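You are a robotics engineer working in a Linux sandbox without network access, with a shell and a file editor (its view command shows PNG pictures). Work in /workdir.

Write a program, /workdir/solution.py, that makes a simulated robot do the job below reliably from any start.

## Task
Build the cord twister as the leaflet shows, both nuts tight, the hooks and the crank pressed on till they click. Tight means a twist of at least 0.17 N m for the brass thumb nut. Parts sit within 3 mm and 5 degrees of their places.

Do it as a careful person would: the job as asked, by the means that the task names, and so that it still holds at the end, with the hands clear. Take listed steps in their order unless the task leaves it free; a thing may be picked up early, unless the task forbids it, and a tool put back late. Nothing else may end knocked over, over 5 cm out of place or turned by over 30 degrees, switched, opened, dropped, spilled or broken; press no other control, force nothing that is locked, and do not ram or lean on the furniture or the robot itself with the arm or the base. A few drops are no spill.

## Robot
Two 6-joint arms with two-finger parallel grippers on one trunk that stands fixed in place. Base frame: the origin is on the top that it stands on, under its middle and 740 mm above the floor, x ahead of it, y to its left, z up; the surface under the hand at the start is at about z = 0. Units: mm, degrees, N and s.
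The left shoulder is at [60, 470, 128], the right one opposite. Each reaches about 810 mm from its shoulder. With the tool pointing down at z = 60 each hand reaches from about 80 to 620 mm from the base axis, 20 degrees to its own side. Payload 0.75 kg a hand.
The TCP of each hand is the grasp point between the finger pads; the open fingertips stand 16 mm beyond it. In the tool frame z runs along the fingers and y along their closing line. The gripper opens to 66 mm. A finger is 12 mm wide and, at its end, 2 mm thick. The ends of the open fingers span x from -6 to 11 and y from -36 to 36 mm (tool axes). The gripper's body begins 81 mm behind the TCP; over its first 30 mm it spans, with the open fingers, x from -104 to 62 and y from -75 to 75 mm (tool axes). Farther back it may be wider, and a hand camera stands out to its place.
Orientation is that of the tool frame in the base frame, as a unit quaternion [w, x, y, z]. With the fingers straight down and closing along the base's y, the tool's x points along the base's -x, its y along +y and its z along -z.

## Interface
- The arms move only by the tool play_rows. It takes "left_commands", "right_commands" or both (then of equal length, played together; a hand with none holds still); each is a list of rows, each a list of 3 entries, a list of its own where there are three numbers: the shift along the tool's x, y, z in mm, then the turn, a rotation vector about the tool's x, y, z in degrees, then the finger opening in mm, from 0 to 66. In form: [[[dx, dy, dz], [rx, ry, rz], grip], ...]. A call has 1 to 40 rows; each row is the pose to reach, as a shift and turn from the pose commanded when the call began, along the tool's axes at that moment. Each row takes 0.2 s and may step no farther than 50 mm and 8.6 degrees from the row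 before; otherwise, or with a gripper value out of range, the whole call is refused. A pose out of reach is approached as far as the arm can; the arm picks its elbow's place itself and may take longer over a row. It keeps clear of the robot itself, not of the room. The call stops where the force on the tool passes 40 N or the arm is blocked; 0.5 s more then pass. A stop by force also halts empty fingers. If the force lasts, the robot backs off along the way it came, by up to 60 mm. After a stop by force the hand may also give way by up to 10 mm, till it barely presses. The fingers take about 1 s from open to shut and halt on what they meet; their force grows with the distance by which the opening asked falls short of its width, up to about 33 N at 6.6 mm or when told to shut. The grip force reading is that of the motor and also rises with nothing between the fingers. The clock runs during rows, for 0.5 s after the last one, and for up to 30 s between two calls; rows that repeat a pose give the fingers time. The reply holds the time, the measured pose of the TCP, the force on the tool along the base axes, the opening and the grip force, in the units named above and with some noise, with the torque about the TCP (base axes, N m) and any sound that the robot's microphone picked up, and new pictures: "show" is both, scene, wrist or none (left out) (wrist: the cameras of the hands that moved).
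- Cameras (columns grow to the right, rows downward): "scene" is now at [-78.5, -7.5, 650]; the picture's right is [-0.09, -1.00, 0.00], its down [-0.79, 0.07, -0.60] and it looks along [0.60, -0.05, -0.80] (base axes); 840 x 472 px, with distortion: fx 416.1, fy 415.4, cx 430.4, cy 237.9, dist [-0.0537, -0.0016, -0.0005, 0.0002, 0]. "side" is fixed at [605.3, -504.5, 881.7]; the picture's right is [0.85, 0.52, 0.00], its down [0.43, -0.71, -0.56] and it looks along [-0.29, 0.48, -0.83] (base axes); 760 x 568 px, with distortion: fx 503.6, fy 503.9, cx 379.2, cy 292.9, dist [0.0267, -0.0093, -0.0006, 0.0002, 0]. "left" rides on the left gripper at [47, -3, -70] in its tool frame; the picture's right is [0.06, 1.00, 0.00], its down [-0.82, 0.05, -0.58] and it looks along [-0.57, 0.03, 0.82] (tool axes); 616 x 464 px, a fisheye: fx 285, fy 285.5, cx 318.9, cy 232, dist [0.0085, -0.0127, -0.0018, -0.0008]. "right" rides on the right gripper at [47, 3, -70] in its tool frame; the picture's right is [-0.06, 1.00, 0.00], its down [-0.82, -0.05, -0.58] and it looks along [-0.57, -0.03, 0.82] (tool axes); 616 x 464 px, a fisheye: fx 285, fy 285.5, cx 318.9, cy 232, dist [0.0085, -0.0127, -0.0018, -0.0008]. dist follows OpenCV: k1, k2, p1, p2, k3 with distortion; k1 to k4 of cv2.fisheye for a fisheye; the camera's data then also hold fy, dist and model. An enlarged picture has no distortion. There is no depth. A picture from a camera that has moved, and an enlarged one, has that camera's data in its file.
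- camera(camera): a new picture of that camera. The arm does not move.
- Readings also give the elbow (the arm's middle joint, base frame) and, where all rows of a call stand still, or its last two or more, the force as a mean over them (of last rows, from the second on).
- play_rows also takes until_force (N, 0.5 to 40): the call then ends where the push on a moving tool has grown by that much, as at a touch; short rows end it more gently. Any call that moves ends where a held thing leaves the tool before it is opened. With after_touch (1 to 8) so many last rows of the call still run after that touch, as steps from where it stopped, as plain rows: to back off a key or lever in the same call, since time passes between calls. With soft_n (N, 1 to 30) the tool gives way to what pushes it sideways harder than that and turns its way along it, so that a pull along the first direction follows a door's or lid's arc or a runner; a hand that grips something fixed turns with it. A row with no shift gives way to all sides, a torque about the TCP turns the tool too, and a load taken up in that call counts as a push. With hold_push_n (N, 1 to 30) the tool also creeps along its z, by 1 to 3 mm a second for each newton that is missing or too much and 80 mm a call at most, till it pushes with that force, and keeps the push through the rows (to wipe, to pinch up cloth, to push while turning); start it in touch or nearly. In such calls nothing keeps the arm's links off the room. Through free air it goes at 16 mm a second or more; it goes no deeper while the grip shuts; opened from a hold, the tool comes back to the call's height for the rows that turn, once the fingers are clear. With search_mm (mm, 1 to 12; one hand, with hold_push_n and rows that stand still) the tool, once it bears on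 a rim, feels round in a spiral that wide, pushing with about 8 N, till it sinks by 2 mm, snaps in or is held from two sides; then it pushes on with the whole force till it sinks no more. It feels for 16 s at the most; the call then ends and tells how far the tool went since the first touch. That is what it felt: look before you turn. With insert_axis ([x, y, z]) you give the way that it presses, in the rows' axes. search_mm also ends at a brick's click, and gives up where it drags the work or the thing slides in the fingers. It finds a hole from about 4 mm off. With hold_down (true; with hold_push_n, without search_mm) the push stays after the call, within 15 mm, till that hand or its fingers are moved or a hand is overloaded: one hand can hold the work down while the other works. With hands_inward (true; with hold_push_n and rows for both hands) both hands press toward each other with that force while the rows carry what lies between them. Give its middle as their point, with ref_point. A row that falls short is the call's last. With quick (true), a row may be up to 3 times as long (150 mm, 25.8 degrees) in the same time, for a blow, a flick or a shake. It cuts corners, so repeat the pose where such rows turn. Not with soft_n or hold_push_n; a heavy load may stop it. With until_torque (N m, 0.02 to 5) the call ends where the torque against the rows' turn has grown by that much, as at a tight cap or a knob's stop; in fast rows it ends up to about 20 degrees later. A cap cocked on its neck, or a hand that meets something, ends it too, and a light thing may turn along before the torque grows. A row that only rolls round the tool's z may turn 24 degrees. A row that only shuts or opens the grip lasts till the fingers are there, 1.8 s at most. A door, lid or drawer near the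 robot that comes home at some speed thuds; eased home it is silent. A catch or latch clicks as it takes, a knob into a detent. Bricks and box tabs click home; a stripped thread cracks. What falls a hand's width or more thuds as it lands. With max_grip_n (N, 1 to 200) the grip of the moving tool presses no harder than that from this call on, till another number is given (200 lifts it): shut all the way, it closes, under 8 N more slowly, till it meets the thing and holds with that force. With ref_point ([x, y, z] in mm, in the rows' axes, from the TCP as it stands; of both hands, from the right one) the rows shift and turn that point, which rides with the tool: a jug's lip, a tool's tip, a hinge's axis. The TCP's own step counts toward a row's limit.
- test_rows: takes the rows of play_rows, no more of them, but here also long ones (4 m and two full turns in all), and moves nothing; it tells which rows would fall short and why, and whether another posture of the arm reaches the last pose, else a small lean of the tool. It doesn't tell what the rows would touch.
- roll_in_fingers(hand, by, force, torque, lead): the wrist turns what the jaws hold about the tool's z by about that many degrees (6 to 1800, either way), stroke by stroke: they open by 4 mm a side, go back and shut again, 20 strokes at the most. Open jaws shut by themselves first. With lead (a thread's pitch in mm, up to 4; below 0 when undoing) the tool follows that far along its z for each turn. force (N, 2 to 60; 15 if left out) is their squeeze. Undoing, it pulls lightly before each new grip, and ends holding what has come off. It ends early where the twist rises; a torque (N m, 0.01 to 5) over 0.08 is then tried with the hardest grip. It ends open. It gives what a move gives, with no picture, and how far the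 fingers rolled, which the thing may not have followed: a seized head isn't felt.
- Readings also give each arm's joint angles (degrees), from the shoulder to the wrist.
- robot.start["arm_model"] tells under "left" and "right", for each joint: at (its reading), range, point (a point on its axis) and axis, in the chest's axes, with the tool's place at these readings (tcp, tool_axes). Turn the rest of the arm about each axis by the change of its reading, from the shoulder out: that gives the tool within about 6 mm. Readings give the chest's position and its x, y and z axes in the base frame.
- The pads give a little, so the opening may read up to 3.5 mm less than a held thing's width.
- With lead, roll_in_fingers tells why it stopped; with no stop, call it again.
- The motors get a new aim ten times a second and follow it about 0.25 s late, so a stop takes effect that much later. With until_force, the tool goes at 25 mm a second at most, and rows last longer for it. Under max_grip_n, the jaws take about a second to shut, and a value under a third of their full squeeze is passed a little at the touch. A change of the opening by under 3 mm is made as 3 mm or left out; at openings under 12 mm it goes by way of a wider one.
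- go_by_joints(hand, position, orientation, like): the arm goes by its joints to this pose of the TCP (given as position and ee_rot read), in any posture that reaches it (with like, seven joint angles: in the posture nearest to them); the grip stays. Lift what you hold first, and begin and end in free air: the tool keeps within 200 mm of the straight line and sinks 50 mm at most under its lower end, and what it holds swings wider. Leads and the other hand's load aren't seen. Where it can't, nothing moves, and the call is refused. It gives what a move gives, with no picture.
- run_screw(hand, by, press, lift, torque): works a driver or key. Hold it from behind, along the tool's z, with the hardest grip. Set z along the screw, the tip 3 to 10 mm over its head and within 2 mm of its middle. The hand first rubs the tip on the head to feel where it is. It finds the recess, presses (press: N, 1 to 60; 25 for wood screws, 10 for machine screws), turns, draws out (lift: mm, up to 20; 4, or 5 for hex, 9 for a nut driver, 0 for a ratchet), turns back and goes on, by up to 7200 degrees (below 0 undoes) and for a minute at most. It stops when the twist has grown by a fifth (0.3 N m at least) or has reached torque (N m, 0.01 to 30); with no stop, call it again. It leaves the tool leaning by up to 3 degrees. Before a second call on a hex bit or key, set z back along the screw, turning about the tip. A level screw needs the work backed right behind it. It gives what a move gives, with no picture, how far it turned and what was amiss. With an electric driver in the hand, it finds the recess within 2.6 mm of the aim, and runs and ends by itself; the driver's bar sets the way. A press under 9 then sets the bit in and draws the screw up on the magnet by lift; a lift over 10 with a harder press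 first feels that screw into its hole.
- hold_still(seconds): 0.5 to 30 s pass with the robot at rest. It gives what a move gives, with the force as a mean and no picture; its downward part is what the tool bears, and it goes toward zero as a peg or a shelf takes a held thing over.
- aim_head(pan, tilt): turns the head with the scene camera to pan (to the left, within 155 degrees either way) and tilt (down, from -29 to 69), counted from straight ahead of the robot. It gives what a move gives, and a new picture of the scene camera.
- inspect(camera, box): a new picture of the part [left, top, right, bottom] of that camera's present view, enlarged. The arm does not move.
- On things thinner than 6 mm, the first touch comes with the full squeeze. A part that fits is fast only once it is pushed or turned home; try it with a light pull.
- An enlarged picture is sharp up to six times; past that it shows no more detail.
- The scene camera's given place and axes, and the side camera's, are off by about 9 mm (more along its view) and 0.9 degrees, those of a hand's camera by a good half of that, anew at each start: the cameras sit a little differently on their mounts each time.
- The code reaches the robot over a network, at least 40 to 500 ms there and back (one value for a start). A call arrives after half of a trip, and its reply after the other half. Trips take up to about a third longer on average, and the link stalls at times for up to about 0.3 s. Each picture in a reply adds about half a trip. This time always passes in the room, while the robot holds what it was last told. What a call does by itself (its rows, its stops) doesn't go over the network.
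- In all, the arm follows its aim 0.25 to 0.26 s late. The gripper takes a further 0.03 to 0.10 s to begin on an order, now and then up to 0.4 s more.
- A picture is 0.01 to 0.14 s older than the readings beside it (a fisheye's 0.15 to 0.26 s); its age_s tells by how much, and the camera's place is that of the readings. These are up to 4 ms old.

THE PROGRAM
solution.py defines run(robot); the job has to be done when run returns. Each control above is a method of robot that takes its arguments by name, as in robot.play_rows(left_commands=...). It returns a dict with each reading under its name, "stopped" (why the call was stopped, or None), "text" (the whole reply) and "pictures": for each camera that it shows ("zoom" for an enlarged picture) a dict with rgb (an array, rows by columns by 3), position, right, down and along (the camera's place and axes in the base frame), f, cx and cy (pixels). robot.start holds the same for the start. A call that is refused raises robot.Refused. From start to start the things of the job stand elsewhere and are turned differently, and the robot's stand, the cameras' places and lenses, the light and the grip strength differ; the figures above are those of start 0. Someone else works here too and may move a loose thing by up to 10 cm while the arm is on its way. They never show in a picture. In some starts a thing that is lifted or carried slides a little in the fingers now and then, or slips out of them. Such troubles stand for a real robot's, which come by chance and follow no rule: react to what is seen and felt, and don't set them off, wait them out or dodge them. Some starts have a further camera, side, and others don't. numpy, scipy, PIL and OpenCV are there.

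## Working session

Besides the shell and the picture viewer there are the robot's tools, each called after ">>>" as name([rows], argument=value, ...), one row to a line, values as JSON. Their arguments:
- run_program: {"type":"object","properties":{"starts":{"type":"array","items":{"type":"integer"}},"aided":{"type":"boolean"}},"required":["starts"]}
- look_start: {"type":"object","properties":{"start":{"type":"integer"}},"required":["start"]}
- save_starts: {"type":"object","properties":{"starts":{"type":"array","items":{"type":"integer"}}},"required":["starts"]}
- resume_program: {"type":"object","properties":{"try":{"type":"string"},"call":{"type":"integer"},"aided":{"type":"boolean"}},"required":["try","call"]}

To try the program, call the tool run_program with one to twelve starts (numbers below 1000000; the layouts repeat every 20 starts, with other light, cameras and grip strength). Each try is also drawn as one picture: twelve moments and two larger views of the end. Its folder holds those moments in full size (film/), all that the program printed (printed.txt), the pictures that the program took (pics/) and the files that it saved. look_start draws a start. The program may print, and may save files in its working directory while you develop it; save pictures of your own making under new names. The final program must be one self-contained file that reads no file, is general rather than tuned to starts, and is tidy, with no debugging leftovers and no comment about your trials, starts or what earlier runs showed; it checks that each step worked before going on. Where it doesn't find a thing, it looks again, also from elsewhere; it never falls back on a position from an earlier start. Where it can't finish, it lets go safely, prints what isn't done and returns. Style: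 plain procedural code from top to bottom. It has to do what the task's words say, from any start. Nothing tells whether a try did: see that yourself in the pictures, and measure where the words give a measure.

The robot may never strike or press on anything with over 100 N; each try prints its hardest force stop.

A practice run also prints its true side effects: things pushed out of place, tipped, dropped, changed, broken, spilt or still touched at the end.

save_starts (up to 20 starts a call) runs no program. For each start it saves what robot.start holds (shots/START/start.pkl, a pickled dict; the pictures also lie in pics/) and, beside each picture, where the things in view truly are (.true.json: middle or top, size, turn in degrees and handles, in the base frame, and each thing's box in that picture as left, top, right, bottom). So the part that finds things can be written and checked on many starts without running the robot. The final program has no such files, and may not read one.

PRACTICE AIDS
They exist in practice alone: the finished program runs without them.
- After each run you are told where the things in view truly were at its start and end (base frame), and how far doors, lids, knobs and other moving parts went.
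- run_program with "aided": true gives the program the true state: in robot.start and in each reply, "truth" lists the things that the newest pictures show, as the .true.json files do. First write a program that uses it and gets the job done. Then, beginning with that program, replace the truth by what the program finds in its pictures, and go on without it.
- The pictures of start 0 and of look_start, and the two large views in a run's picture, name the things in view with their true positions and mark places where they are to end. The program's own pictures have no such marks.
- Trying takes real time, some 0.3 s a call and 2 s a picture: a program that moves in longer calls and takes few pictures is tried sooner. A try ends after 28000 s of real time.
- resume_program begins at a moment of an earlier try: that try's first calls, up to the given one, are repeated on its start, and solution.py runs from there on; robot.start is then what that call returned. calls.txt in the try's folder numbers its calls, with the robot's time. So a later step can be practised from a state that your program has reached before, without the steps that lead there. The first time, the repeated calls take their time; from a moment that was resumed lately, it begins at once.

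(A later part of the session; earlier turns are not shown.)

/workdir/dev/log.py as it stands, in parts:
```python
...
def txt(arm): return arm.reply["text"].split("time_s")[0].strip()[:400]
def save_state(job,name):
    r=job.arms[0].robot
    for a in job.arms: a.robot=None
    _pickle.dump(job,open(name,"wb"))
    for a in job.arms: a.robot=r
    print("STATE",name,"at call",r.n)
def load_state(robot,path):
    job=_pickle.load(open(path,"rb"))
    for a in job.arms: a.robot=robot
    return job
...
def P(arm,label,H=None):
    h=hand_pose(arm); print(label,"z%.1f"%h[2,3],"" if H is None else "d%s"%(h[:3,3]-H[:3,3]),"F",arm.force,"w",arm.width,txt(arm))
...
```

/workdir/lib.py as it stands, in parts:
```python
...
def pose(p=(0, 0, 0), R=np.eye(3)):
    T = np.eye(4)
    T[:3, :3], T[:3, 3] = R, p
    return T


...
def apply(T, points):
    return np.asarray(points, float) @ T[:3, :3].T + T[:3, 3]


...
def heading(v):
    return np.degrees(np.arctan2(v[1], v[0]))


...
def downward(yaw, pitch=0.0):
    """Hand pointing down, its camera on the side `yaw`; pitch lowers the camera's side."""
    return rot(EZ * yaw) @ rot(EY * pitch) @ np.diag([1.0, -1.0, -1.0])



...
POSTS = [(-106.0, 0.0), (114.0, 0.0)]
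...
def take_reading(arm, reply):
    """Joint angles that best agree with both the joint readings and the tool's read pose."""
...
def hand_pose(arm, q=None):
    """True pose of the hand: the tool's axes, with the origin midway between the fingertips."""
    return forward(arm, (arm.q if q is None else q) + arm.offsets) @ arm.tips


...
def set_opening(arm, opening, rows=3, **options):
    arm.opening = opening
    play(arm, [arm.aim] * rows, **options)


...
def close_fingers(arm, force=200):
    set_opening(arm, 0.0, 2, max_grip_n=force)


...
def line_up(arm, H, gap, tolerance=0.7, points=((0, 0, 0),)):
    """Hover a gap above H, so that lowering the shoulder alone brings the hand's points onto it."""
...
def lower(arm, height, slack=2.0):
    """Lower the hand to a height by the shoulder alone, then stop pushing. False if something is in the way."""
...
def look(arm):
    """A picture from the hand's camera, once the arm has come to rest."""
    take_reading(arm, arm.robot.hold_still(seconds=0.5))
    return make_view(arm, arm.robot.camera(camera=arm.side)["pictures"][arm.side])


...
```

```bash
cd /workdir && cat build.sh dev/log.py dev/t2.py dev/t4.py dev/t5.py dev/t6.py dev/t7.py dbg.py mont.py; ls runs runs/015_start0 runs/015_start0/pics; cat runs/015_start0/printed.txt | cut -c1-900
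```

```text
#!/bin/bash
# build.sh [extra files]: library plus extra files -> solution.py
cd /workdir; cat src/[0-8]*.py > lib.py; cat lib.py "$@" > solution.py

# ---- development harness
import pickle as _pickle, sys as _sys, traceback as _tb
np.set_printoptions(precision=1, suppress=True, linewidth=200)
class Logger:
    def __init__(s, robot):
        s._r = robot; s.start = robot.start; s.Refused = robot.Refused; s.log = [("start", {}, robot.start)]; s.n = 0; s.truth = robot.start.get("truth")
    def __getattr__(s, name):
        f = getattr(s._r, name)
        def call(**k):
            r = f(**k); s.n += 1; s.log.append((name, k, r))
            if r.get("truth"): s.truth = r["truth"]
            return r
        return call
    def save(s):
        _pickle.dump(s.log, open("log.pkl", "wb"))
def run(robot):
    robot = Logger(robot)
    try: main(robot)
    except Exception: print(_tb.format_exc()[-1500:])
    robot.save()
def thing(robot,name,k=0): return [t for t in robot.start["truth"] if name in t["name"]][k]
def txt(arm): return arm.reply["text"].split("time_s")[0].strip()[:400]
def save_state(job,name):
    r=job.arms[0].robot
    for a in job.arms: a.robot=None
    _pickle.dump(job,open(name,"wb"))
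    for a in job.arms: a.robot=r
    print("STATE",name,"at call",r.n)
def load_state(robot,path):
    job=_pickle.load(open(path,"rb"))
    for a in job.arms: a.robot=robot
    return job
def zoom_at(arm,view,p,size=40):
    c=apply(inv(camera_pose(view)),p); uv=pixels(view.lens,c); h=max(52,size/2/norm(c)*285)
    b=[int(max(uv[0]-h,0)),int(max(uv[1]-h,0)),int(min(uv[0]+h,615)),int(min(uv[1]+h,463))]
    return arm.robot.inspect(camera=arm.side,box=b)["pictures"]["zoom"]
def P(arm,label,H=None):
    h=hand_pose(arm); print(label,"z%.1f"%h[2,3],"" if H is None else "d%s"%(h[:3,3]-H[:3,3]),"F",arm.force,"w",arm.width,txt(arm))
def in_hand(arm,name,held,v=None,size=50,centre=(0,0,6),spread=(2,2,2,4,4,5)):
    v=v or look(arm); T=hand_pose(arm)@held
    f=track(zoom(v,apply(T,centre),size),SHAPES[name],T,spread,(8,5,3,2,1.2,1))
    new=inv(hand_pose(arm))@f.pose; print("held %.2f"%f.support,untwist(inv(held)@new),new[:3,3]); return new
def bed_now(job,v,blockers):
    b=track(v,BED,job.bed,(2,2,2,.3,.3,1),(4,3,2),blockers); print("bed %.2f"%b.support,b.count,untwist(inv(job.bed)@b.pose)); return b.pose
def main(robot):
    import time
    job=SimpleNamespace(arms=[make_arm(robot,s) for s in ("left","right")],sightings=[],beds=[],truth=robot.start["truth"])
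    for arm in job.arms: park(arm)
    allv=[]
    for arm in job.arms:
        views=[]
        for x,y,z,yaw in ((270,60,260,180),(300,120,230,125),(240,110,230,235)):
            travel(arm,pose((x,y*arm.sign,z),downward(yaw))); views.append(look(arm))
        park(arm)
        measure_white(arm,views[0]); arm.fingers=sight_fingers(arm,views); arm.mount=arm.tips@inv(arm.fingers.pose); allv+=views
    for v in allv:
        f=find_bed(v); print(f and (round(f.support,2),f.count),end=" ")
        if f: add_sighting(job,v,f)
    print(solve_calibration(job),untwist(job.bed),thing(robot,"bed")["centre"])
    for arm in job.arms:
        for yaw,pitch,roll,d in ((180,0,0,190),(90,15,0,200),(135,-20,15,220),(270,15,0,200),(225,-20,-15,220),(180,25,0,260)):
            H=camera_at(arm,job.bed[:3,3]+[-20,0,18],d,yaw,pitch,roll)
            if joint_margin(arm,H)<0: print("skip",end=" "); continue
            travel(arm,H); v=look(arm); f=find_bed(v); print(f and (round(f.support,2),f.count),end=" ")
            if f: add_sighting(job,v,f)
        park(arm)
    t=time.time();print(solve_calibration(job),untwist(job.bed),len(job.beds),time.time()-t)
    for arm in job.arms: print(arm.offsets,untwist(inv(arm.given_mount)@arm.mount),untwist(arm.mount@arm.fingers.pose))
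    save_state(job,"s1.pkl")
    arm=job.arms[1]
    post=min((apply(job.bed,[*p,24]) for p in POSTS),key=lambda p:p[0])
    H=pose(post,downward(180)); set_opening(arm,40)
    travel(arm,shifted(H,EZ*40)); look(arm); move(arm,H,10); print(untwist(inv(H)@hand_pose(arm)))
    close_fingers(arm); print(arm.width,txt(arm)); look(arm)
    for d in ((-30,-15,0),(-60,-30,0),(-90,-45,0)):
        move(arm,shifted(H,d),10); print(hand_pose(arm)[:3,3]-post,arm.force,txt(arm))
    set_opening(arm,40); travel(arm,pose((270,-60,260),downward(180))); v=look(arm); print(untwist(find_bed(v).pose))
    park(arm)
def main(robot):
    job=load_state(robot,"/workdir/runs/011_start0/s1.pkl")
    for a in job.arms: a.droop=np.zeros(6)
    arm=job.arms[0]; park(job.arms[1])
    for name,p,pin,pitch in (("white gear",(316,222,8),WHITE_PINS[0],0),("white gear",(391,180,8),WHITE_PINS[1],10),("orange gear",(420,282,8),HOOK_PINS[2],0)):
        shape=SHAPES[name]; white=name[0]=="w"
        set_opening(arm,52 if white else 24)
        travel(arm,camera_at(arm,np.array(p),150,180,20),80); v=look(arm)
        f=max((track(v,shape,flat_pose(*p,a),(3,3,3,2,2,8),(6,4,3,2)) for a in (0,8,15,22)),key=lambda f:f.support)
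        f=track(zoom(v,apply(f.pose,[0,0,8]),60),shape,f.pose,(2,2,4,3,3,5),(3,2,1.2,1)); T=f.pose
        print(name,"%.2f"%f.support,T[:3,3],angle_between(T[:3,2],EZ))
        yaw=180+wrap(heading(T[:,0])+15-180,30)
        H=pose(apply(T,[0,0,0 if white else 12]),downward(yaw,pitch))
        print("miss",line_up(arm,H,25 if white else 32)); P(arm,"hover",H)
        lower(arm,H[2,3]-9); P(arm,"low",H)
        close_fingers(arm); P(arm,"shut",H)
        held=inv(hand_pose(arm))@T
        G=job.bed@pose((*pin,WASHER_TOP)); H=pose(apply(G,[0,0,0 if white else 12]),downward(125,pitch))
        travel(arm,shifted(H,EZ*40),90); v=look(arm)
        b=track(v,BED,job.bed,(2,2,2,.3,.3,1),(4,3,2),[apply(hand_pose(arm)@held,cylinder(19,0,12))]); print("bed %.2f"%b.support,b.count,untwist(inv(job.bed)@b.pose))
        f=track(zoom(v,apply(hand_pose(arm)@held,[0,0,6]),50),shape,hand_pose(arm)@held,(2,2,2,4,4,5),(8,5,3,2,1.2,1))
        new=inv(hand_pose(arm))@f.pose; print("held %.2f"%f.support,untwist(inv(held)@new),new[:3,3]); held=new
        T=f.pose; goal=pose(apply(b.pose,[*pin,29]),turn_onto(T[:3,2],EZ)@T[:3,:3]); H=goal@inv(held)
        print("miss",line_up(arm,H,12)); P(arm,"hover",H)
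        lower(arm,H[2,3]-7); P(arm,"low",H)
        press(arm,6); P(arm,"press",H)
        v=look(arm)
        set_opening(arm,arm.width+10); P(arm,"open",H)
        move(arm,shifted(hand_pose(arm),EZ*50)); look(arm)
    save_state(job,"s1.pkl")
def wob(arm,centre,amp,rows):
    play(arm,[centre+amp*(1-i/rows)*(-1)**i for i in range(rows)]+[centre])
def main(robot):
    rng=np.random.default_rng(1); out=[]
    arms=[make_arm(robot,s) for s in ("left","right")]
    for a in arms: park(a)
    for arm in arms:
      for p in ((300,arm.sign*250,110),(330,arm.sign*10,110)):
        for amp,rows in ((0.7,8),(1.2,8),(1.2,16),(2.0,12)):
            H=pose(p+rng.uniform(-15,15,3),downward(180-arm.sign*40)); move(arm,H)
            wob(arm,arm.aim,DITHER,20); e0=arm.q-arm.aim
            for k in range(5):
                step=np.zeros(6); step[3:]=rng.uniform(-.4,.4,3); q0=arm.q.copy()
                wob(arm,arm.aim+step,np.array([0,0,0,.8,1,.8])*amp,rows)
                out.append((arm.side,p[0],amp,rows,k,arm.q-arm.aim,arm.q-q0))
      park(arm)
    _pickle.dump(out,open("o.pkl","wb"))
def main(robot):
    job=load_state(robot,"/workdir/runs/012_start0/s1.pkl")
    for s in job.sightings: s.fit.in_camera=s.fit.in_camera@pose((0,0,1))
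    solve_calibration(job)
    arm=job.arms[0]; arm.aim=arm.q.copy()
    for name,p,pin in (("orange gear",(434,360,8),HOOK_PINS[0]),("orange gear",(449,138,3),HOOK_PINS[1]),("black gear",(317,280,8),CRANK_PIN)):
        shape=SHAPES[name]; pitch=10 if name[0]=="b" else 0
        set_opening(arm,24)
        travel(arm,camera_at(arm,np.array(p),150,180,20),90); v=look(arm)
        f=max((track(v,shape,pose(p,rot(t)@rot(EZ*a)),(3,3,3,4,4,8),(6,4,3,2)) for a in (0,8,15,22) for t in ((0,0,0),(14,0,0),(-14,0,0),(0,14,0))),key=lambda f:f.support)
        f=track(zoom(v,apply(f.pose,[0,0,8]),60),shape,f.pose,(2,2,4,3,3,5),(3,2,1.2,1)); T=f.pose
        print(name,"%.2f"%f.support,T[:3,3],angle_between(T[:3,2],EZ))
        H=pose(apply(T,[0,0,14]),turn_onto(EZ,T[:3,2])@downward(180,pitch))
        n=robot.n; line_up(arm,H,32,1.2); P(arm,"hover %d"%(robot.n-n),H)
        print(lower(arm,H[2,3]),end=" "); P(arm,"low",H)
        close_fingers(arm); P(arm,"shut",H)
        held=inv(hand_pose(arm))@T
        G=job.bed@pose((*pin,WASHER_TOP)); H=pose(apply(G,[0,0,12]),downward(125,pitch))
        travel(arm,shifted(H,EZ*55),90); v=look(arm)
        bed=bed_now(job,v,[apply(hand_pose(arm)@held,cylinder(25,0,12))]); held=in_hand(arm,name,held,v,60)
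        per=20 if name[0]=="b" else 30; T=hand_pose(arm)@held
        want=heading(bed[:,0])+(0 if name[0]=="b" else wrap(-176+25,30))
        goal=pose(apply(bed,[*pin,30]),rot(EZ*(heading(T[:,0])+wrap(want-heading(T[:,0]),per)))); H=goal@inv(held)
        n=robot.n; line_up(arm,H,12); P(arm,"hover %d"%(robot.n-n),H)
        print(lower(arm,H[2,3]-4),end=" "); P(arm,"low",H)
        press(arm,6); P(arm,"press",H)
        set_opening(arm,arm.width+12); P(arm,"open",H)
        move(arm,shifted(hand_pose(arm),EZ*50)); look(arm)
    park(arm); save_state(job,"s1.pkl")
    arm=job.arms[1]; arm.aim=arm.q.copy(); set_opening(arm,54); name="plate"
    T=flat_pose(329.5,-373.8,14.4,-5.5)
    travel(arm,camera_at(arm,apply(T,[0,0,0]),190,90,0),90); v=look(arm)
    f=track(v,SHAPES[name],T,(3,3,3,1,1,2),(6,4,3,2)); T=f.pose; print(name,"%.2f"%f.support,untwist(T))
    H=T@pose((-3,0,-4),downward(180))
    line_up(arm,H,25,1.2); P(arm,"hover",H); lower(arm,H[2,3]); P(arm,"low",H); close_fingers(arm); P(arm,"shut",H)
    held=inv(hand_pose(arm))@T
    G=job.bed@pose((0,0,STUD_TOP)); travel(arm,shifted(G@inv(held),EZ*25),90); v=look(arm); P(arm,"carried")
    f=track(v,SHAPES[name],hand_pose(arm)@held,(3,3,3,3,3,3),(8,6,4,3,2)); new=inv(hand_pose(arm))@f.pose; print("held %.2f"%f.support,untwist(inv(held)@new),np.sqrt(np.diag(inv(f.information)))); held=new
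    bed=bed_now(job,v,[apply(f.pose,p) for p in SHAPES[name][0][0]])
    H=bed@pose((0,0,STUD_TOP))@inv(held)
    n=robot.n; line_up(arm,H,12,0.9,apply(held,[(*p,0) for p in POSTS])); P(arm,"hover %d"%(robot.n-n),H); look(arm)
    print(lower(arm,H[2,3]-4),end=" "); P(arm,"low",H)
    press(arm,8,15); P(arm,"press",H); look(arm)
    set_opening(arm,arm.width+10); P(arm,"open",H)
    move(arm,shifted(hand_pose(arm),EZ*70)); look(arm); save_state(job,"s2.pkl")
def main(robot):
    job=load_state(robot,"/workdir/runs/014_start0/s2.pkl")
    arm=job.arms[1]; name="nut"; shape=SHAPES[name]; p=np.array([331.5,-270.5,7])
    set_opening(arm,42)
    travel(arm,camera_at(arm,p,150,180,20),90); v=look(arm)
    f=track(v,shape,flat_pose(*p),(3,3,3,2,2,.1),(6,4,3,2)); f=track(zoom(v,apply(f.pose,[0,0,8]),50),shape,f.pose,(2,2,4,3,3,.1),(3,2,1.2,1)); T=f.pose
    print(name,"%.2f"%f.support,T[:3,3],angle_between(T[:3,2],EZ))
    H=pose(apply(T,[0,0,4]),downward(180))
    line_up(arm,H,25,.7); lower(arm,H[2,3]); P(arm,"low",H); close_fingers(arm); P(arm,"shut",H)
    held=inv(hand_pose(arm))@T
    G=job.bed@pose((*POSTS[0],STUD_TOP)); H=pose(apply(G,[0,0,4]),downward(240))
    travel(arm,shifted(H,EZ*30),90); v=look(arm)
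    bed=bed_now(job,v,[apply(job.bed@pose((0,0,POST_TOP)),p) for p in SHAPES["plate"][0][0]]); held=in_hand(arm,name,held,v,40,spread=(2,2,2,3,3,.1))
    H=pose(apply(bed,[*POSTS[0],STUD_TOP])-H[:3,:3]@held[:3,3],H[:3,:3])
    line_up(arm,H,12,.5); P(arm,"hover",H); lower(arm,H[2,3]-2); P(arm,"low",H); press(arm,5); P(arm,"press",H); look(arm)
    save_state(job,"s1.pkl")
    for k in range(4):
        r=robot.roll_in_fingers(hand="right",by=1800,lead=1.0,torque=0.22,force=15); take_reading(arm,r); arm.aim=arm.q.copy(); arm.opening=arm.width
        P(arm,"roll",H); print(r["stopped"],[k for k in r if "left" not in k and "right" not in k],r["right_ft_torque"],r["right_joint angles"],r["text"][-300:] if k==0 else ""); look(arm)
        if r["stopped"]: break
    move(arm,shifted(hand_pose(arm),EZ*50)); v=look(arm); zoom(v,apply(bed,[*POSTS[0],45]),50)
    save_state(job,"s2.pkl")
from lib import *
from mont import mont
np.set_printoptions(precision=2,suppress=True,linewidth=200)
def draw(view,shape,T,scale=1,col=(0,255,0),im=None):
    if im is None: im=cv2.resize((np.clip(view.rgb,0,1)[...,::-1]*255).astype(np.uint8),None,fx=scale,fy=scale,interpolation=cv2.INTER_CUBIC)
    C=inv(camera_pose(view))@T; eye=inv(C)[:3,3]; hid=[p for ps,n in shape if not n for p in ps]; m=free_mask(view)
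    for ps,n in shape:
        if not n: continue
        P,_=outline(ps,hid,eye,norm(eye)*3/view.lens["f"])
        if not len(P): continue
        uv=pixels(view.lens,apply(C,P)); ok=sample(m,uv)>0
        for p in uv[ok]: cv2.circle(im,tuple(((p+.5)*scale-.5).round().astype(int)),0 if scale<1.5 else 1,col,-1)
    return im
def tilt(T): return round(angle_between(T[:3,2],EZ),1)
import sys,cv2,numpy as np,glob,os
def mont(files,out,cols=3,w=None):
    ims=[]
    for f in files:
        im=cv2.imread(f) if isinstance(f,str) else f
        if w: im=cv2.resize(im,(w,int(im.shape[0]*w/im.shape[1])),interpolation=cv2.INTER_AREA)
        if isinstance(f,str): cv2.putText(im,os.path.basename(f)[:-4],(4,16),cv2.FONT_HERSHEY_SIMPLEX,0.55,(0,255,0),2)
        ims.append(im)
    H=max(i.shape[0] for i in ims);W=max(i.shape[1] for i in ims)
    rows=(len(ims)+cols-1)//cols
    M=np.zeros((rows*H,cols*W,3),np.uint8)
    for k,i in enumerate(ims):
        M[k//cols*H:k//cols*H+i.shape[0],k%cols*W:k%cols*W+i.shape[1]]=i
    cv2.imwrite(out,M)
if __name__=="__main__":
    out,cols,w=sys.argv[1],int(sys.argv[2]),int(sys.argv[3])
    mont(sys.argv[4:],out,cols,w or None)
runs:
002_start0
003_start0
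004_start0
005_start0
006_start0
006_start1
007_start1
008_start0
008_start8
009_start0
009_start3
010_start0
010_start13
011_start0
012_start0
013_start0
013_start25
014_start0
015_start0

runs/015_start0:
calls.txt
film
film.png
log.pkl
pics
printed.txt
s1.pkl
s2.pkl
solution.py

runs/015_start0/pics:
414_right.json
414_right.png
419_right.json
419_right.png
420_zoom.json
420_zoom.png
429_right.json
429_right.png
430_zoom.json
430_zoom.png
441_right.json
441_right.png
445_right.json
445_right.png
448_right.json
448_right.png
449_zoom.json
449_zoom.png
nut 0.68 [ 329.8 -270.4    7.8] 1.7203739247413559
low z11.7 d[-0.8  0.5 -0.1] F [-0.5 -1.5 -0.8] w 42.3 
shut z11.7 d[-0.8  0.5 -0.1] F [-0.7 -0.1  0.1] w 22.8 
bed 0.92 228 [-0.1  0.   1.2  0.1  0.1  0.1]
held 0.70 [ 4.2  0.8 -3.8 -0.8 -5.   0. ] [-4.8  0.4  7.8]
hover z67.4 d[0.1 0.6 6.2] F [ 1.1  2.2 -2. ] w 22.8 
low z58.4 d[-0.3 -1.1 -2.7] F [ 5.6 18.5  0.7] w 22.5 
press z58.1 d[ 0.1  0.8 -3.1] F [ 4.2 11.5  8.9] w 22.5 
STATE s1.pkl at call 26
roll z55.4 d[ 1.9  6.2 -5.8] F [-2.8 -6.6 -0.1] w 23.0 
the arm has no room for the strokes ['stopped', 'text', 'time_s', 'chest position', 'chest axes', 'head pan, tilt', 'fingers rolled', 'strokes', 'truth', 'pictures'] [0.37, -0.01, -0.04] [70.0, 39.4, 0.0, 60.8, 0.1, 79.3, 172.5] ght_joint angles: [70.0, 39.4, 0.0, 60.8, 0.1, 79.3, 172.5]
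right_elbow: [141.0, -248.0, 322.0]
chest position: [0.0, 0.0, 127.9]
chest axes: [[1.0, 0.0, 0.0], [0.0, 1.0, 0.0], [0.0, 0.0, 1.0]]
head pan, tilt: [-5.2, 52.9]
fingers rolled: 206.0
strokes: 6
stopped: the arm has no room for the strokes
STATE s2.pkl at call 33
```

View /workdir/start0/pics/000_scene.png

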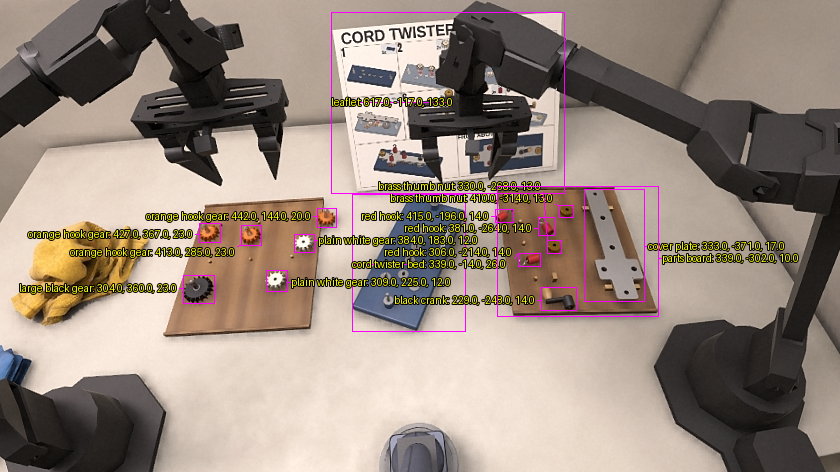

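```bash
cd /workdir && python mont.py tmp/m.png 3 560 runs/015_start0/pics/{419_right,420_zoom,429_right,430_zoom,441_right,445_right,448_right,449_zoom}.png; tail -12 runs/015_start0/calls.txt | cut -c1-250; python - <<'E'
import pickle
L=pickle.load(open('runs/015_start0/log.pkl','rb'))
for c,k,r in L:
    if c=='roll_in_fingers': print(k, r['text'])
print([ (t['name'],t) for t in L[-3][2].get('truth',[]) if 'nut' in t['name'] or 'bed' in t['name']])
E
```

```text
380 775.4 s play_rows
381 776.3 s play_rows
382 779.0 s play_rows
383 780.2 s hold_still
384 780.4 s camera
385 821.6 s roll_in_fingers
386 822.8 s hold_still
387 823.0 s camera
388 824.6 s play_rows
389 825.8 s hold_still
390 826.0 s camera
391 826.3 s inspect
{'hand': 'right', 'by': 1800, 'lead': 1.0, 'torque': 0.22, 'force': 15} time_s: 821.6
left_position: [226.3, 470.2, 208.5]
left_ee_rot: [-0.022, 0.007, 1.0, -0.013]
left_ft_force: [3.6, -1.1, 0.9]
left_ft_torque: [0.08, -0.18, 0.03]
left_grip_width: 18.4
left_grasp_force: 0.1
left_joint angles: [-1.7, -35.3, 0.0, 125.2, 1.4, 92.8, -2.6]
left_elbow: [-64.9, 466.0, 407.0]
right_position: [241.7, 31.1, 68.8]
right_ee_rot: [-0.003, 0.78, 0.626, 0.002]
right_ft_force: [-2.8, -6.6, -0.1]
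right_ft_torque: [0.37, -0.01, -0.04]
right_grip_width: 23.0
right_grasp_force: 12.9
right_joint angles: [70.0, 39.4, 0.0, 60.8, 0.1, 79.3, 172.5]
right_elbow: [141.0, -248.0, 322.0]
chest position: [0.0, 0.0, 127.9]
chest axes: [[1.0, 0.0, 0.0], [0.0, 1.0, 0.0], [0.0, 0.0, 1.0]]
head pan, tilt: [-5.2, 52.9]
fingers rolled: 206.0
strokes: 6
stopped: the arm has no room for the strokes
[('cord twister bed', {'name': 'cord twister bed', 'centre': [339.0, -14.0, 26.0], 'size': [260.0, 116.0, 52.0], 'yaw': -25.0, 'tilt': 0, 'foot_top_z': [0.0, 52.0]}), ('brass thumb nut', {'name': 'brass thumb nut', 'centre': [410.0, -314.0, 13.0], 'size': [24.0, 24.0, 14.0], 'yaw': 80.0, 'tilt': 0, 'foot_top_z': [6.0, 20.0]}), ('brass thumb nut', {'name': 'brass thumb nut', 'centre': [243.0, 31.0, 50.0], 'size': [24.0, 24.0, 14.0], 'yaw': 56.0, 'tilt': 0, 'foot_top_z': [43.0, 57.0]})]
```

View /workdir/tmp/m.png

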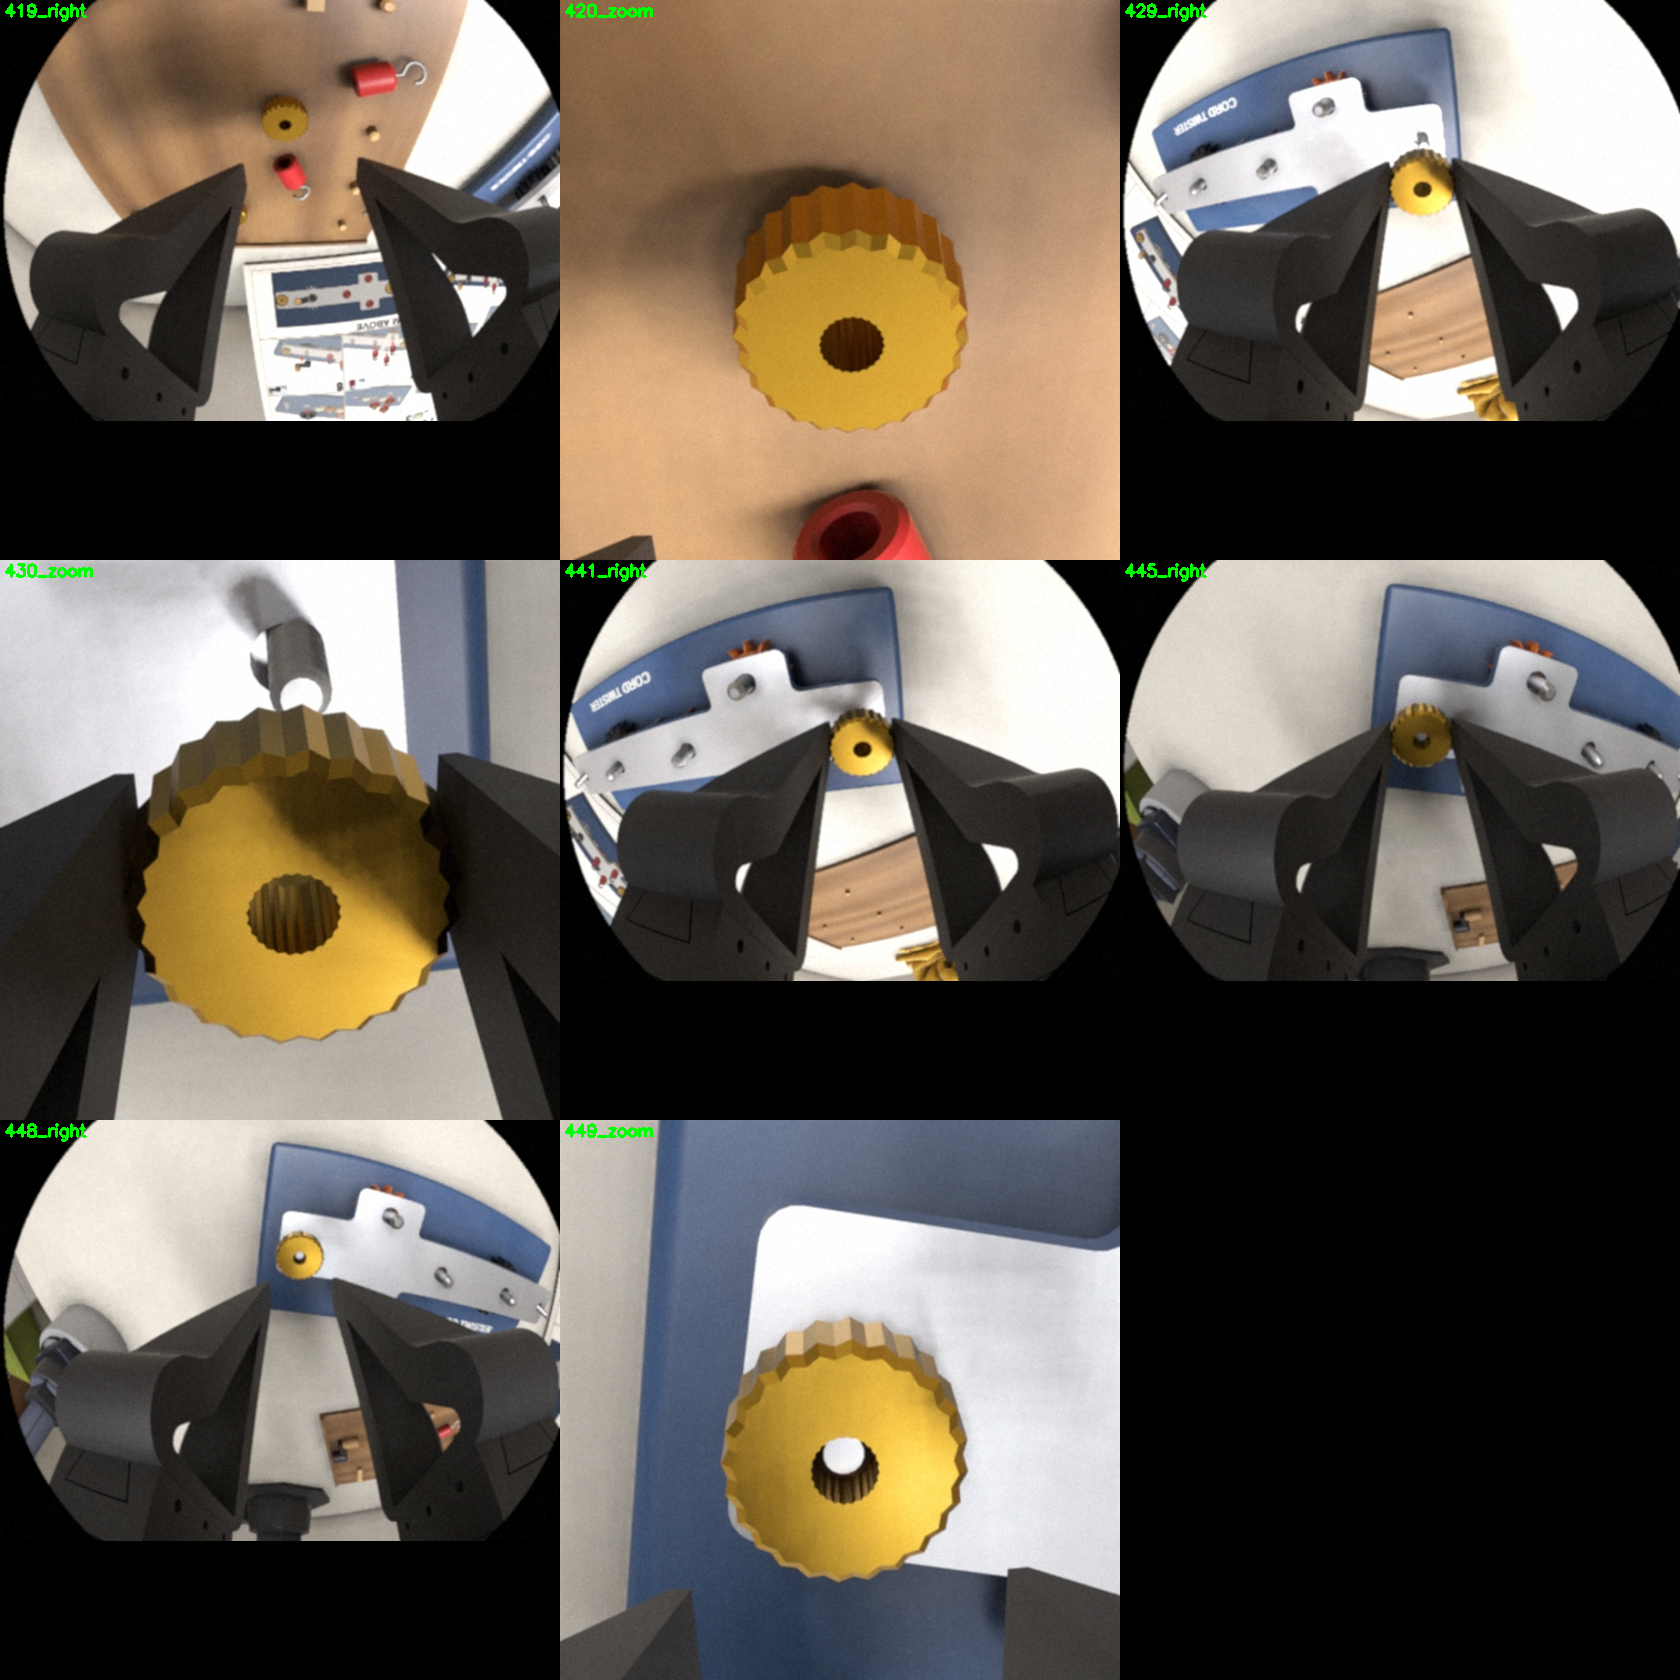

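```bash
cd /workdir && cat > dev/t8.py <<'E'
def roll(arm,angle,step,**o):
    n=int(abs(angle)/step)+1
    rows=[[[0,0,0],[0,0,float(a)],float(arm.opening)] for a in np.linspace(0,angle,n+1)[1:]]
    take_reading(arm,arm.robot.play_rows(**{arm.side+"_commands":rows},**o))
    arm.aim[5]+=angle
    if arm.reply["stopped"]: arm.aim=arm.q.copy()
def nut(robot):
    t=min((t for t in robot.truth if "nut" in t["name"]),key=lambda t:t["centre"][0]); return t["centre"],t["yaw"],t["tilt"]
def main(robot):
    job=load_state(robot,"/workdir/runs/015_start0/s1.pkl")
    arm=job.arms[1]; look(arm); print(nut(robot),arm.q)
    set_opening(arm,34); look(arm); print(nut(robot))
    post=apply(job.bed,[*POSTS[0],44])
    roll(arm,-150-arm.q[5],20); P(arm,"back")
    H=hand_pose(arm); H=pose(post+H[:3,0]*3.5,downward(heading(H[:,0])))
    line_up(arm,H,4,.5); lower(arm,H[2,3],0.5); P(arm,"low",H); look(arm); print(nut(robot))
    for k in range(7):
        close_fingers(arm,15); q0=arm.q[5]; w=arm.width
        roll(arm,150-arm.aim[5],15,until_torque=0.15); P(arm,"roll %.0f"%(arm.q[5]-q0)); print(w,arm.reply["stopped"],arm.reply["right_ft_torque"],arm.reply["right_grasp_force"])
        st=arm.reply["stopped"]
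        look(arm); print(nut(robot),arm.reply["right_ft_torque"])
        if st: break
        set_opening(arm,32); roll(arm,-150-arm.aim[5],22)
    save_state(job,"s1.pkl")
E
./build.sh dev/log.py dev/t8.py
```

```text
(no output)
```

>>> resume_program(try="015_start0", call=384, aided=true)

```text
start 0: the program ran to its end; ended at 903 s after 58 calls; force stops 0; side effects: none; picture: runs/016_start0/film.png
truly, at the start (base frame, mm): cord twister bed middle [339.0, -14.0, 26.0], turned -25.0 degrees; plain white gear middle [384.0, 183.0, 12.0], turned -176.0 degrees; plain white gear middle [309.0, 225.0, 12.0], turned 8.0 degrees; orange hook gear middle [427.0, 367.0, 23.0], turned -110.0 degrees; orange hook gear middle [442.0, 144.0, 20.0], turned -16.0 degrees; orange hook gear middle [413.0, 285.0, 23.0], turned -134.0 degrees; large black gear middle [304.0, 360.0, 23.0], turned 26.0 degrees; cover plate middle [333.0, -371.0, 17.0], turned -5.0 degrees; brass thumb nut middle [410.0, -314.0, 13.0], turned 80.0 degrees; brass thumb nut middle [330.0, -268.0, 13.0], turned -156.0 degrees; red hook middle [306.0, -214.0, 14.0], turned -167.0 degrees; red hook middle [415.0, -196.0, 14.0], turned 34.0 degrees; red hook middle [381.0, -264.0, 14.0], turned 108.0 degrees; black crank middle [229.0, -248.0, 14.0], turned 91.0 degrees; parts board middle [339.0, -302.0, 10.0], turned -95.0 degrees; leaflet middle [617.0, -117.0, 133.0], turned -87.0 degrees
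truly, at the end (base frame, mm): cord twister bed middle [338.0, -14.0, 26.0], turned -25.0 degrees; plain white gear middle [353.0, -20.0, 24.0], turned 145.0 degrees; orange hook gear middle [295.0, 36.0, 35.0], turned -176.0 degrees; orange hook gear middle [273.0, -12.0, 35.0], turned -56.0 degrees; orange hook gear middle [325.0, -8.0, 35.0], turned -177.0 degrees; large black gear middle [387.0, -37.0, 35.0], turned -29.0 degrees; cover plate middle [343.0, -15.0, 34.0], turned -25.0 degrees; brass thumb nut middle [410.0, -314.0, 13.0], turned 80.0 degrees; brass thumb nut middle [242.0, 31.0, 44.0], turned -33.0 degrees; red hook middle [306.0, -214.0, 14.0], turned -167.0 degrees; red hook middle [415.0, -196.0, 14.0], turned 34.0 degrees; red hook middle [381.0, -264.0, 14.0], turned 108.0 degrees; black crank middle [229.0, -248.0, 14.0], turned 91.0 degrees; yellow t-shirt middle [362.0, 591.0, 32.0], its own corners (two of the hem, then the upper outer ends) [[441.0, 596.0, 1.0], [369.0, 587.0, 1.0], [312.0, 689.0, 1.0], [417.0, 514.0, 1.0]], the middle of its top edge [278.0, 614.0, 5.0], 20% lying open; parts board middle [363.0, 275.0, 7.0], turned -91.0 degrees; folded blue t-shirt middle [105.0, 710.0, 31.0], turned -89.0 degrees
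([243.0, 30.0, 59.0], -97.0, 1) [70.1 39.3 60.5 -0.3 79.4  9.1]
([243.0, 31.0, 50.0], -99.0, 0)
back z56.8  F [1.4 4.5 2.4] w 33.6 
low z43.8 d[-0.5 -1.  -0.2] F [-0.7  1.5 -2.9] w 33.6 
([243.0, 31.0, 50.0], -99.0, 0)
roll 299 z44.0  F [ 1.2  3.3 -0.1] w 22.5 
22.8 None [0.18, -0.03, 0.01] 16.2
([243.0, 31.0, 49.0], -35.0, 0) [-0.15, 0.06, 0.07]
roll 300 z44.6  F [ 2.4  6.4 -0.2] w 22.5 
22.5 None [-0.21, 0.13, 0.02] 12.8
([243.0, 31.0, 48.0], 26.0, 0) [-0.09, 0.11, 0.03]
roll 300 z44.7  F [2.5 8.3 0. ] w 22.5 
22.5 None [-0.21, 0.16, 0.02] 12.6
([243.0, 31.0, 48.0], 87.0, 0) [-0.2, 0.09, 0.05]
roll 299 z44.6  F [2.1 6.1 0. ] w 22.8 
22.5 None [-0.2, 0.19, 0.04] 12.6
([242.0, 30.0, 47.0], 147.0, 0) [-0.18, 0.2, 0.05]
roll 299 z45.6  F [-0.9 -0.2 -0.1] w 22.5 
22.5 None [-0.13, 0.08, 0.04] 12.9
([242.0, 31.0, 46.0], -153.0, 0) [0.13, 0.02, 0.02]
roll 299 z47.4  F [-3.1 -7.8 -0.2] w 22.5 
22.8 None [-0.01, 0.1, 0.02] 12.5
([242.0, 31.0, 45.0], -93.0, 0) [0.17, 0.07, 0.01]
roll 299 z48.6  F [-2.8 -7.7  0.4] w 22.5 
22.5 None [-0.19, 0.03, 0.06] 13.0
([242.0, 31.0, 44.0], -33.0, 0) [0.14, -0.02, 0.06]
STATE s1.pkl at call 58
```

```bash
cd /workdir && tail -2 runs/016_start0/calls.txt; python - <<'E'
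s=open('dev/t8.py').read()
s=s[:s.index('def main')]+'''def main(robot):
    job=load_state(robot,"/workdir/runs/016_start0/s1.pkl")
    arm=job.arms[1]
    post=apply(job.bed,[*POSTS[0],42])
    H=hand_pose(arm); H=pose(post+H[:3,0]*3.5,downward(heading(H[:,0])))
    line_up(arm,H,4,.5); lower(arm,H[2,3],0.5); P(arm,"low",H); look(arm); print(nut(robot))
    for k in range(3):
        close_fingers(arm,15); q0=arm.q[5]; w=arm.width
        roll(arm,150-arm.aim[5],8,until_torque=0.1); P(arm,"roll %.0f"%(arm.q[5]-q0)); print(w,arm.reply["stopped"],arm.reply["right_ft_torque"],arm.reply["right_grasp_force"])
        st=arm.reply["stopped"]
        look(arm); print(nut(robot),arm.reply["right_ft_torque"])
        if st: break
        set_opening(arm,32); roll(arm,-150-arm.aim[5],22)
    save_state(job,"s1.pkl")
    close_fingers(arm)
    for k in range(16):
        roll(arm,2.0,2.5); take_reading(arm,robot.hold_still(seconds=.5)); t=arm.reply["right_ft_torque"][2]; tx=txt(arm); look(arm); print("%.1f %.1f"%(arm.aim[5],arm.q[5]),t,nut(robot)[1],tx)
        if abs(t)>1.0: break
'''
open('dev/t8.py','w').write(s)
E
./build.sh dev/log.py dev/t8.py
```

```text
441 899.2 s play_rows
442 902.7 s play_rows
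```

>>> resume_program(try="016_start0", call=442, aided=true)

```text
start 0: the program ran to its end; ended at 985 s after 77 calls; force stops 0; side effects: twister nut1 is still touched; picture: runs/017_start0/film.png
truly, at the start (base frame, mm): cord twister bed middle [339.0, -14.0, 26.0], turned -25.0 degrees; plain white gear middle [384.0, 183.0, 12.0], turned -176.0 degrees; plain white gear middle [309.0, 225.0, 12.0], turned 8.0 degrees; orange hook gear middle [427.0, 367.0, 23.0], turned -110.0 degrees; orange hook gear middle [442.0, 144.0, 20.0], turned -16.0 degrees; orange hook gear middle [413.0, 285.0, 23.0], turned -134.0 degrees; large black gear middle [304.0, 360.0, 23.0], turned 26.0 degrees; cover plate middle [333.0, -371.0, 17.0], turned -5.0 degrees; brass thumb nut middle [410.0, -314.0, 13.0], turned 80.0 degrees; brass thumb nut middle [330.0, -268.0, 13.0], turned -156.0 degrees; red hook middle [306.0, -214.0, 14.0], turned -167.0 degrees; red hook middle [415.0, -196.0, 14.0], turned 34.0 degrees; red hook middle [381.0, -264.0, 14.0], turned 108.0 degrees; black crank middle [229.0, -248.0, 14.0], turned 91.0 degrees; parts board middle [339.0, -302.0, 10.0], turned -95.0 degrees; leaflet middle [617.0, -117.0, 133.0], turned -87.0 degrees
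truly, at the end (base frame, mm): cord twister bed middle [339.0, -9.0, 26.0], turned -28.0 degrees; plain white gear middle [354.0, -16.0, 24.0], turned 142.0 degrees; orange hook gear middle [298.0, 42.0, 35.0], turned -178.0 degrees; orange hook gear middle [274.0, -5.0, 35.0], turned -58.0 degrees; orange hook gear middle [327.0, -2.0, 35.0], turned -179.0 degrees; large black gear middle [387.0, -34.0, 35.0], turned -32.0 degrees; cover plate middle [344.0, -11.0, 34.0], turned -27.0 degrees; brass thumb nut middle [410.0, -314.0, 13.0], turned 80.0 degrees; brass thumb nut middle [245.0, 40.0, 44.0], turned -98.0 degrees; red hook middle [306.0, -214.0, 14.0], turned -167.0 degrees; red hook middle [415.0, -196.0, 14.0], turned 34.0 degrees; red hook middle [381.0, -264.0, 14.0], turned 108.0 degrees; black crank middle [229.0, -248.0, 14.0], turned 91.0 degrees; yellow t-shirt middle [362.0, 591.0, 32.0], its own corners (two of the hem, then the upper outer ends) [[441.0, 596.0, 1.0], [369.0, 587.0, 1.0], [312.0, 689.0, 1.0], [417.0, 514.0, 1.0]], the middle of its top edge [278.0, 614.0, 5.0], 20% lying open; parts board middle [363.0, 275.0, 7.0], turned -91.0 degrees; folded blue t-shirt middle [105.0, 710.0, 31.0], turned -89.0 degrees
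low z41.5 d[ 0.4  0.1 -0.5] F [ 1.9  5.5 -2.5] w 32.7 
([242.0, 31.0, 44.0], -33.0, 0)
roll 89 z41.6  F [2.3 4.3 0.6] w 21.4 
22.8 stopped in row 13 (right hand): the torque grew by the amount asked; the commanded pose is now the measured one [-0.25, 0.12, -0.11] 12.4
([242.0, 32.0, 44.0], -99.0, 0) [0.01, -0.18, -0.02]
STATE s1.pkl at call 12
-58.1 -60.1 0.19 -100.0 
-56.1 -58.0 0.21 -101.0 
-54.1 -56.7 0.32 -102.0 
-52.1 -54.4 0.25 -103.0 
-50.1 -52.0 0.23 -103.0 
-48.1 -48.9 0.01 -103.0 
-46.1 -47.2 -0.03 -103.0 
-44.1 -45.5 0.07 -103.0 
-42.1 -43.5 0.11 -103.0 
-40.1 -41.7 0.11 -103.0 
-38.1 -40.3 0.2 -103.0 
-36.1 -38.1 0.16 -103.0 
-34.1 -36.1 0.2 -104.0 
-32.8 -32.8 -0.03 -98.0 
-30.8 -31.0 0.01 -98.0 
-28.8 -29.4 0.1 -98.0
```

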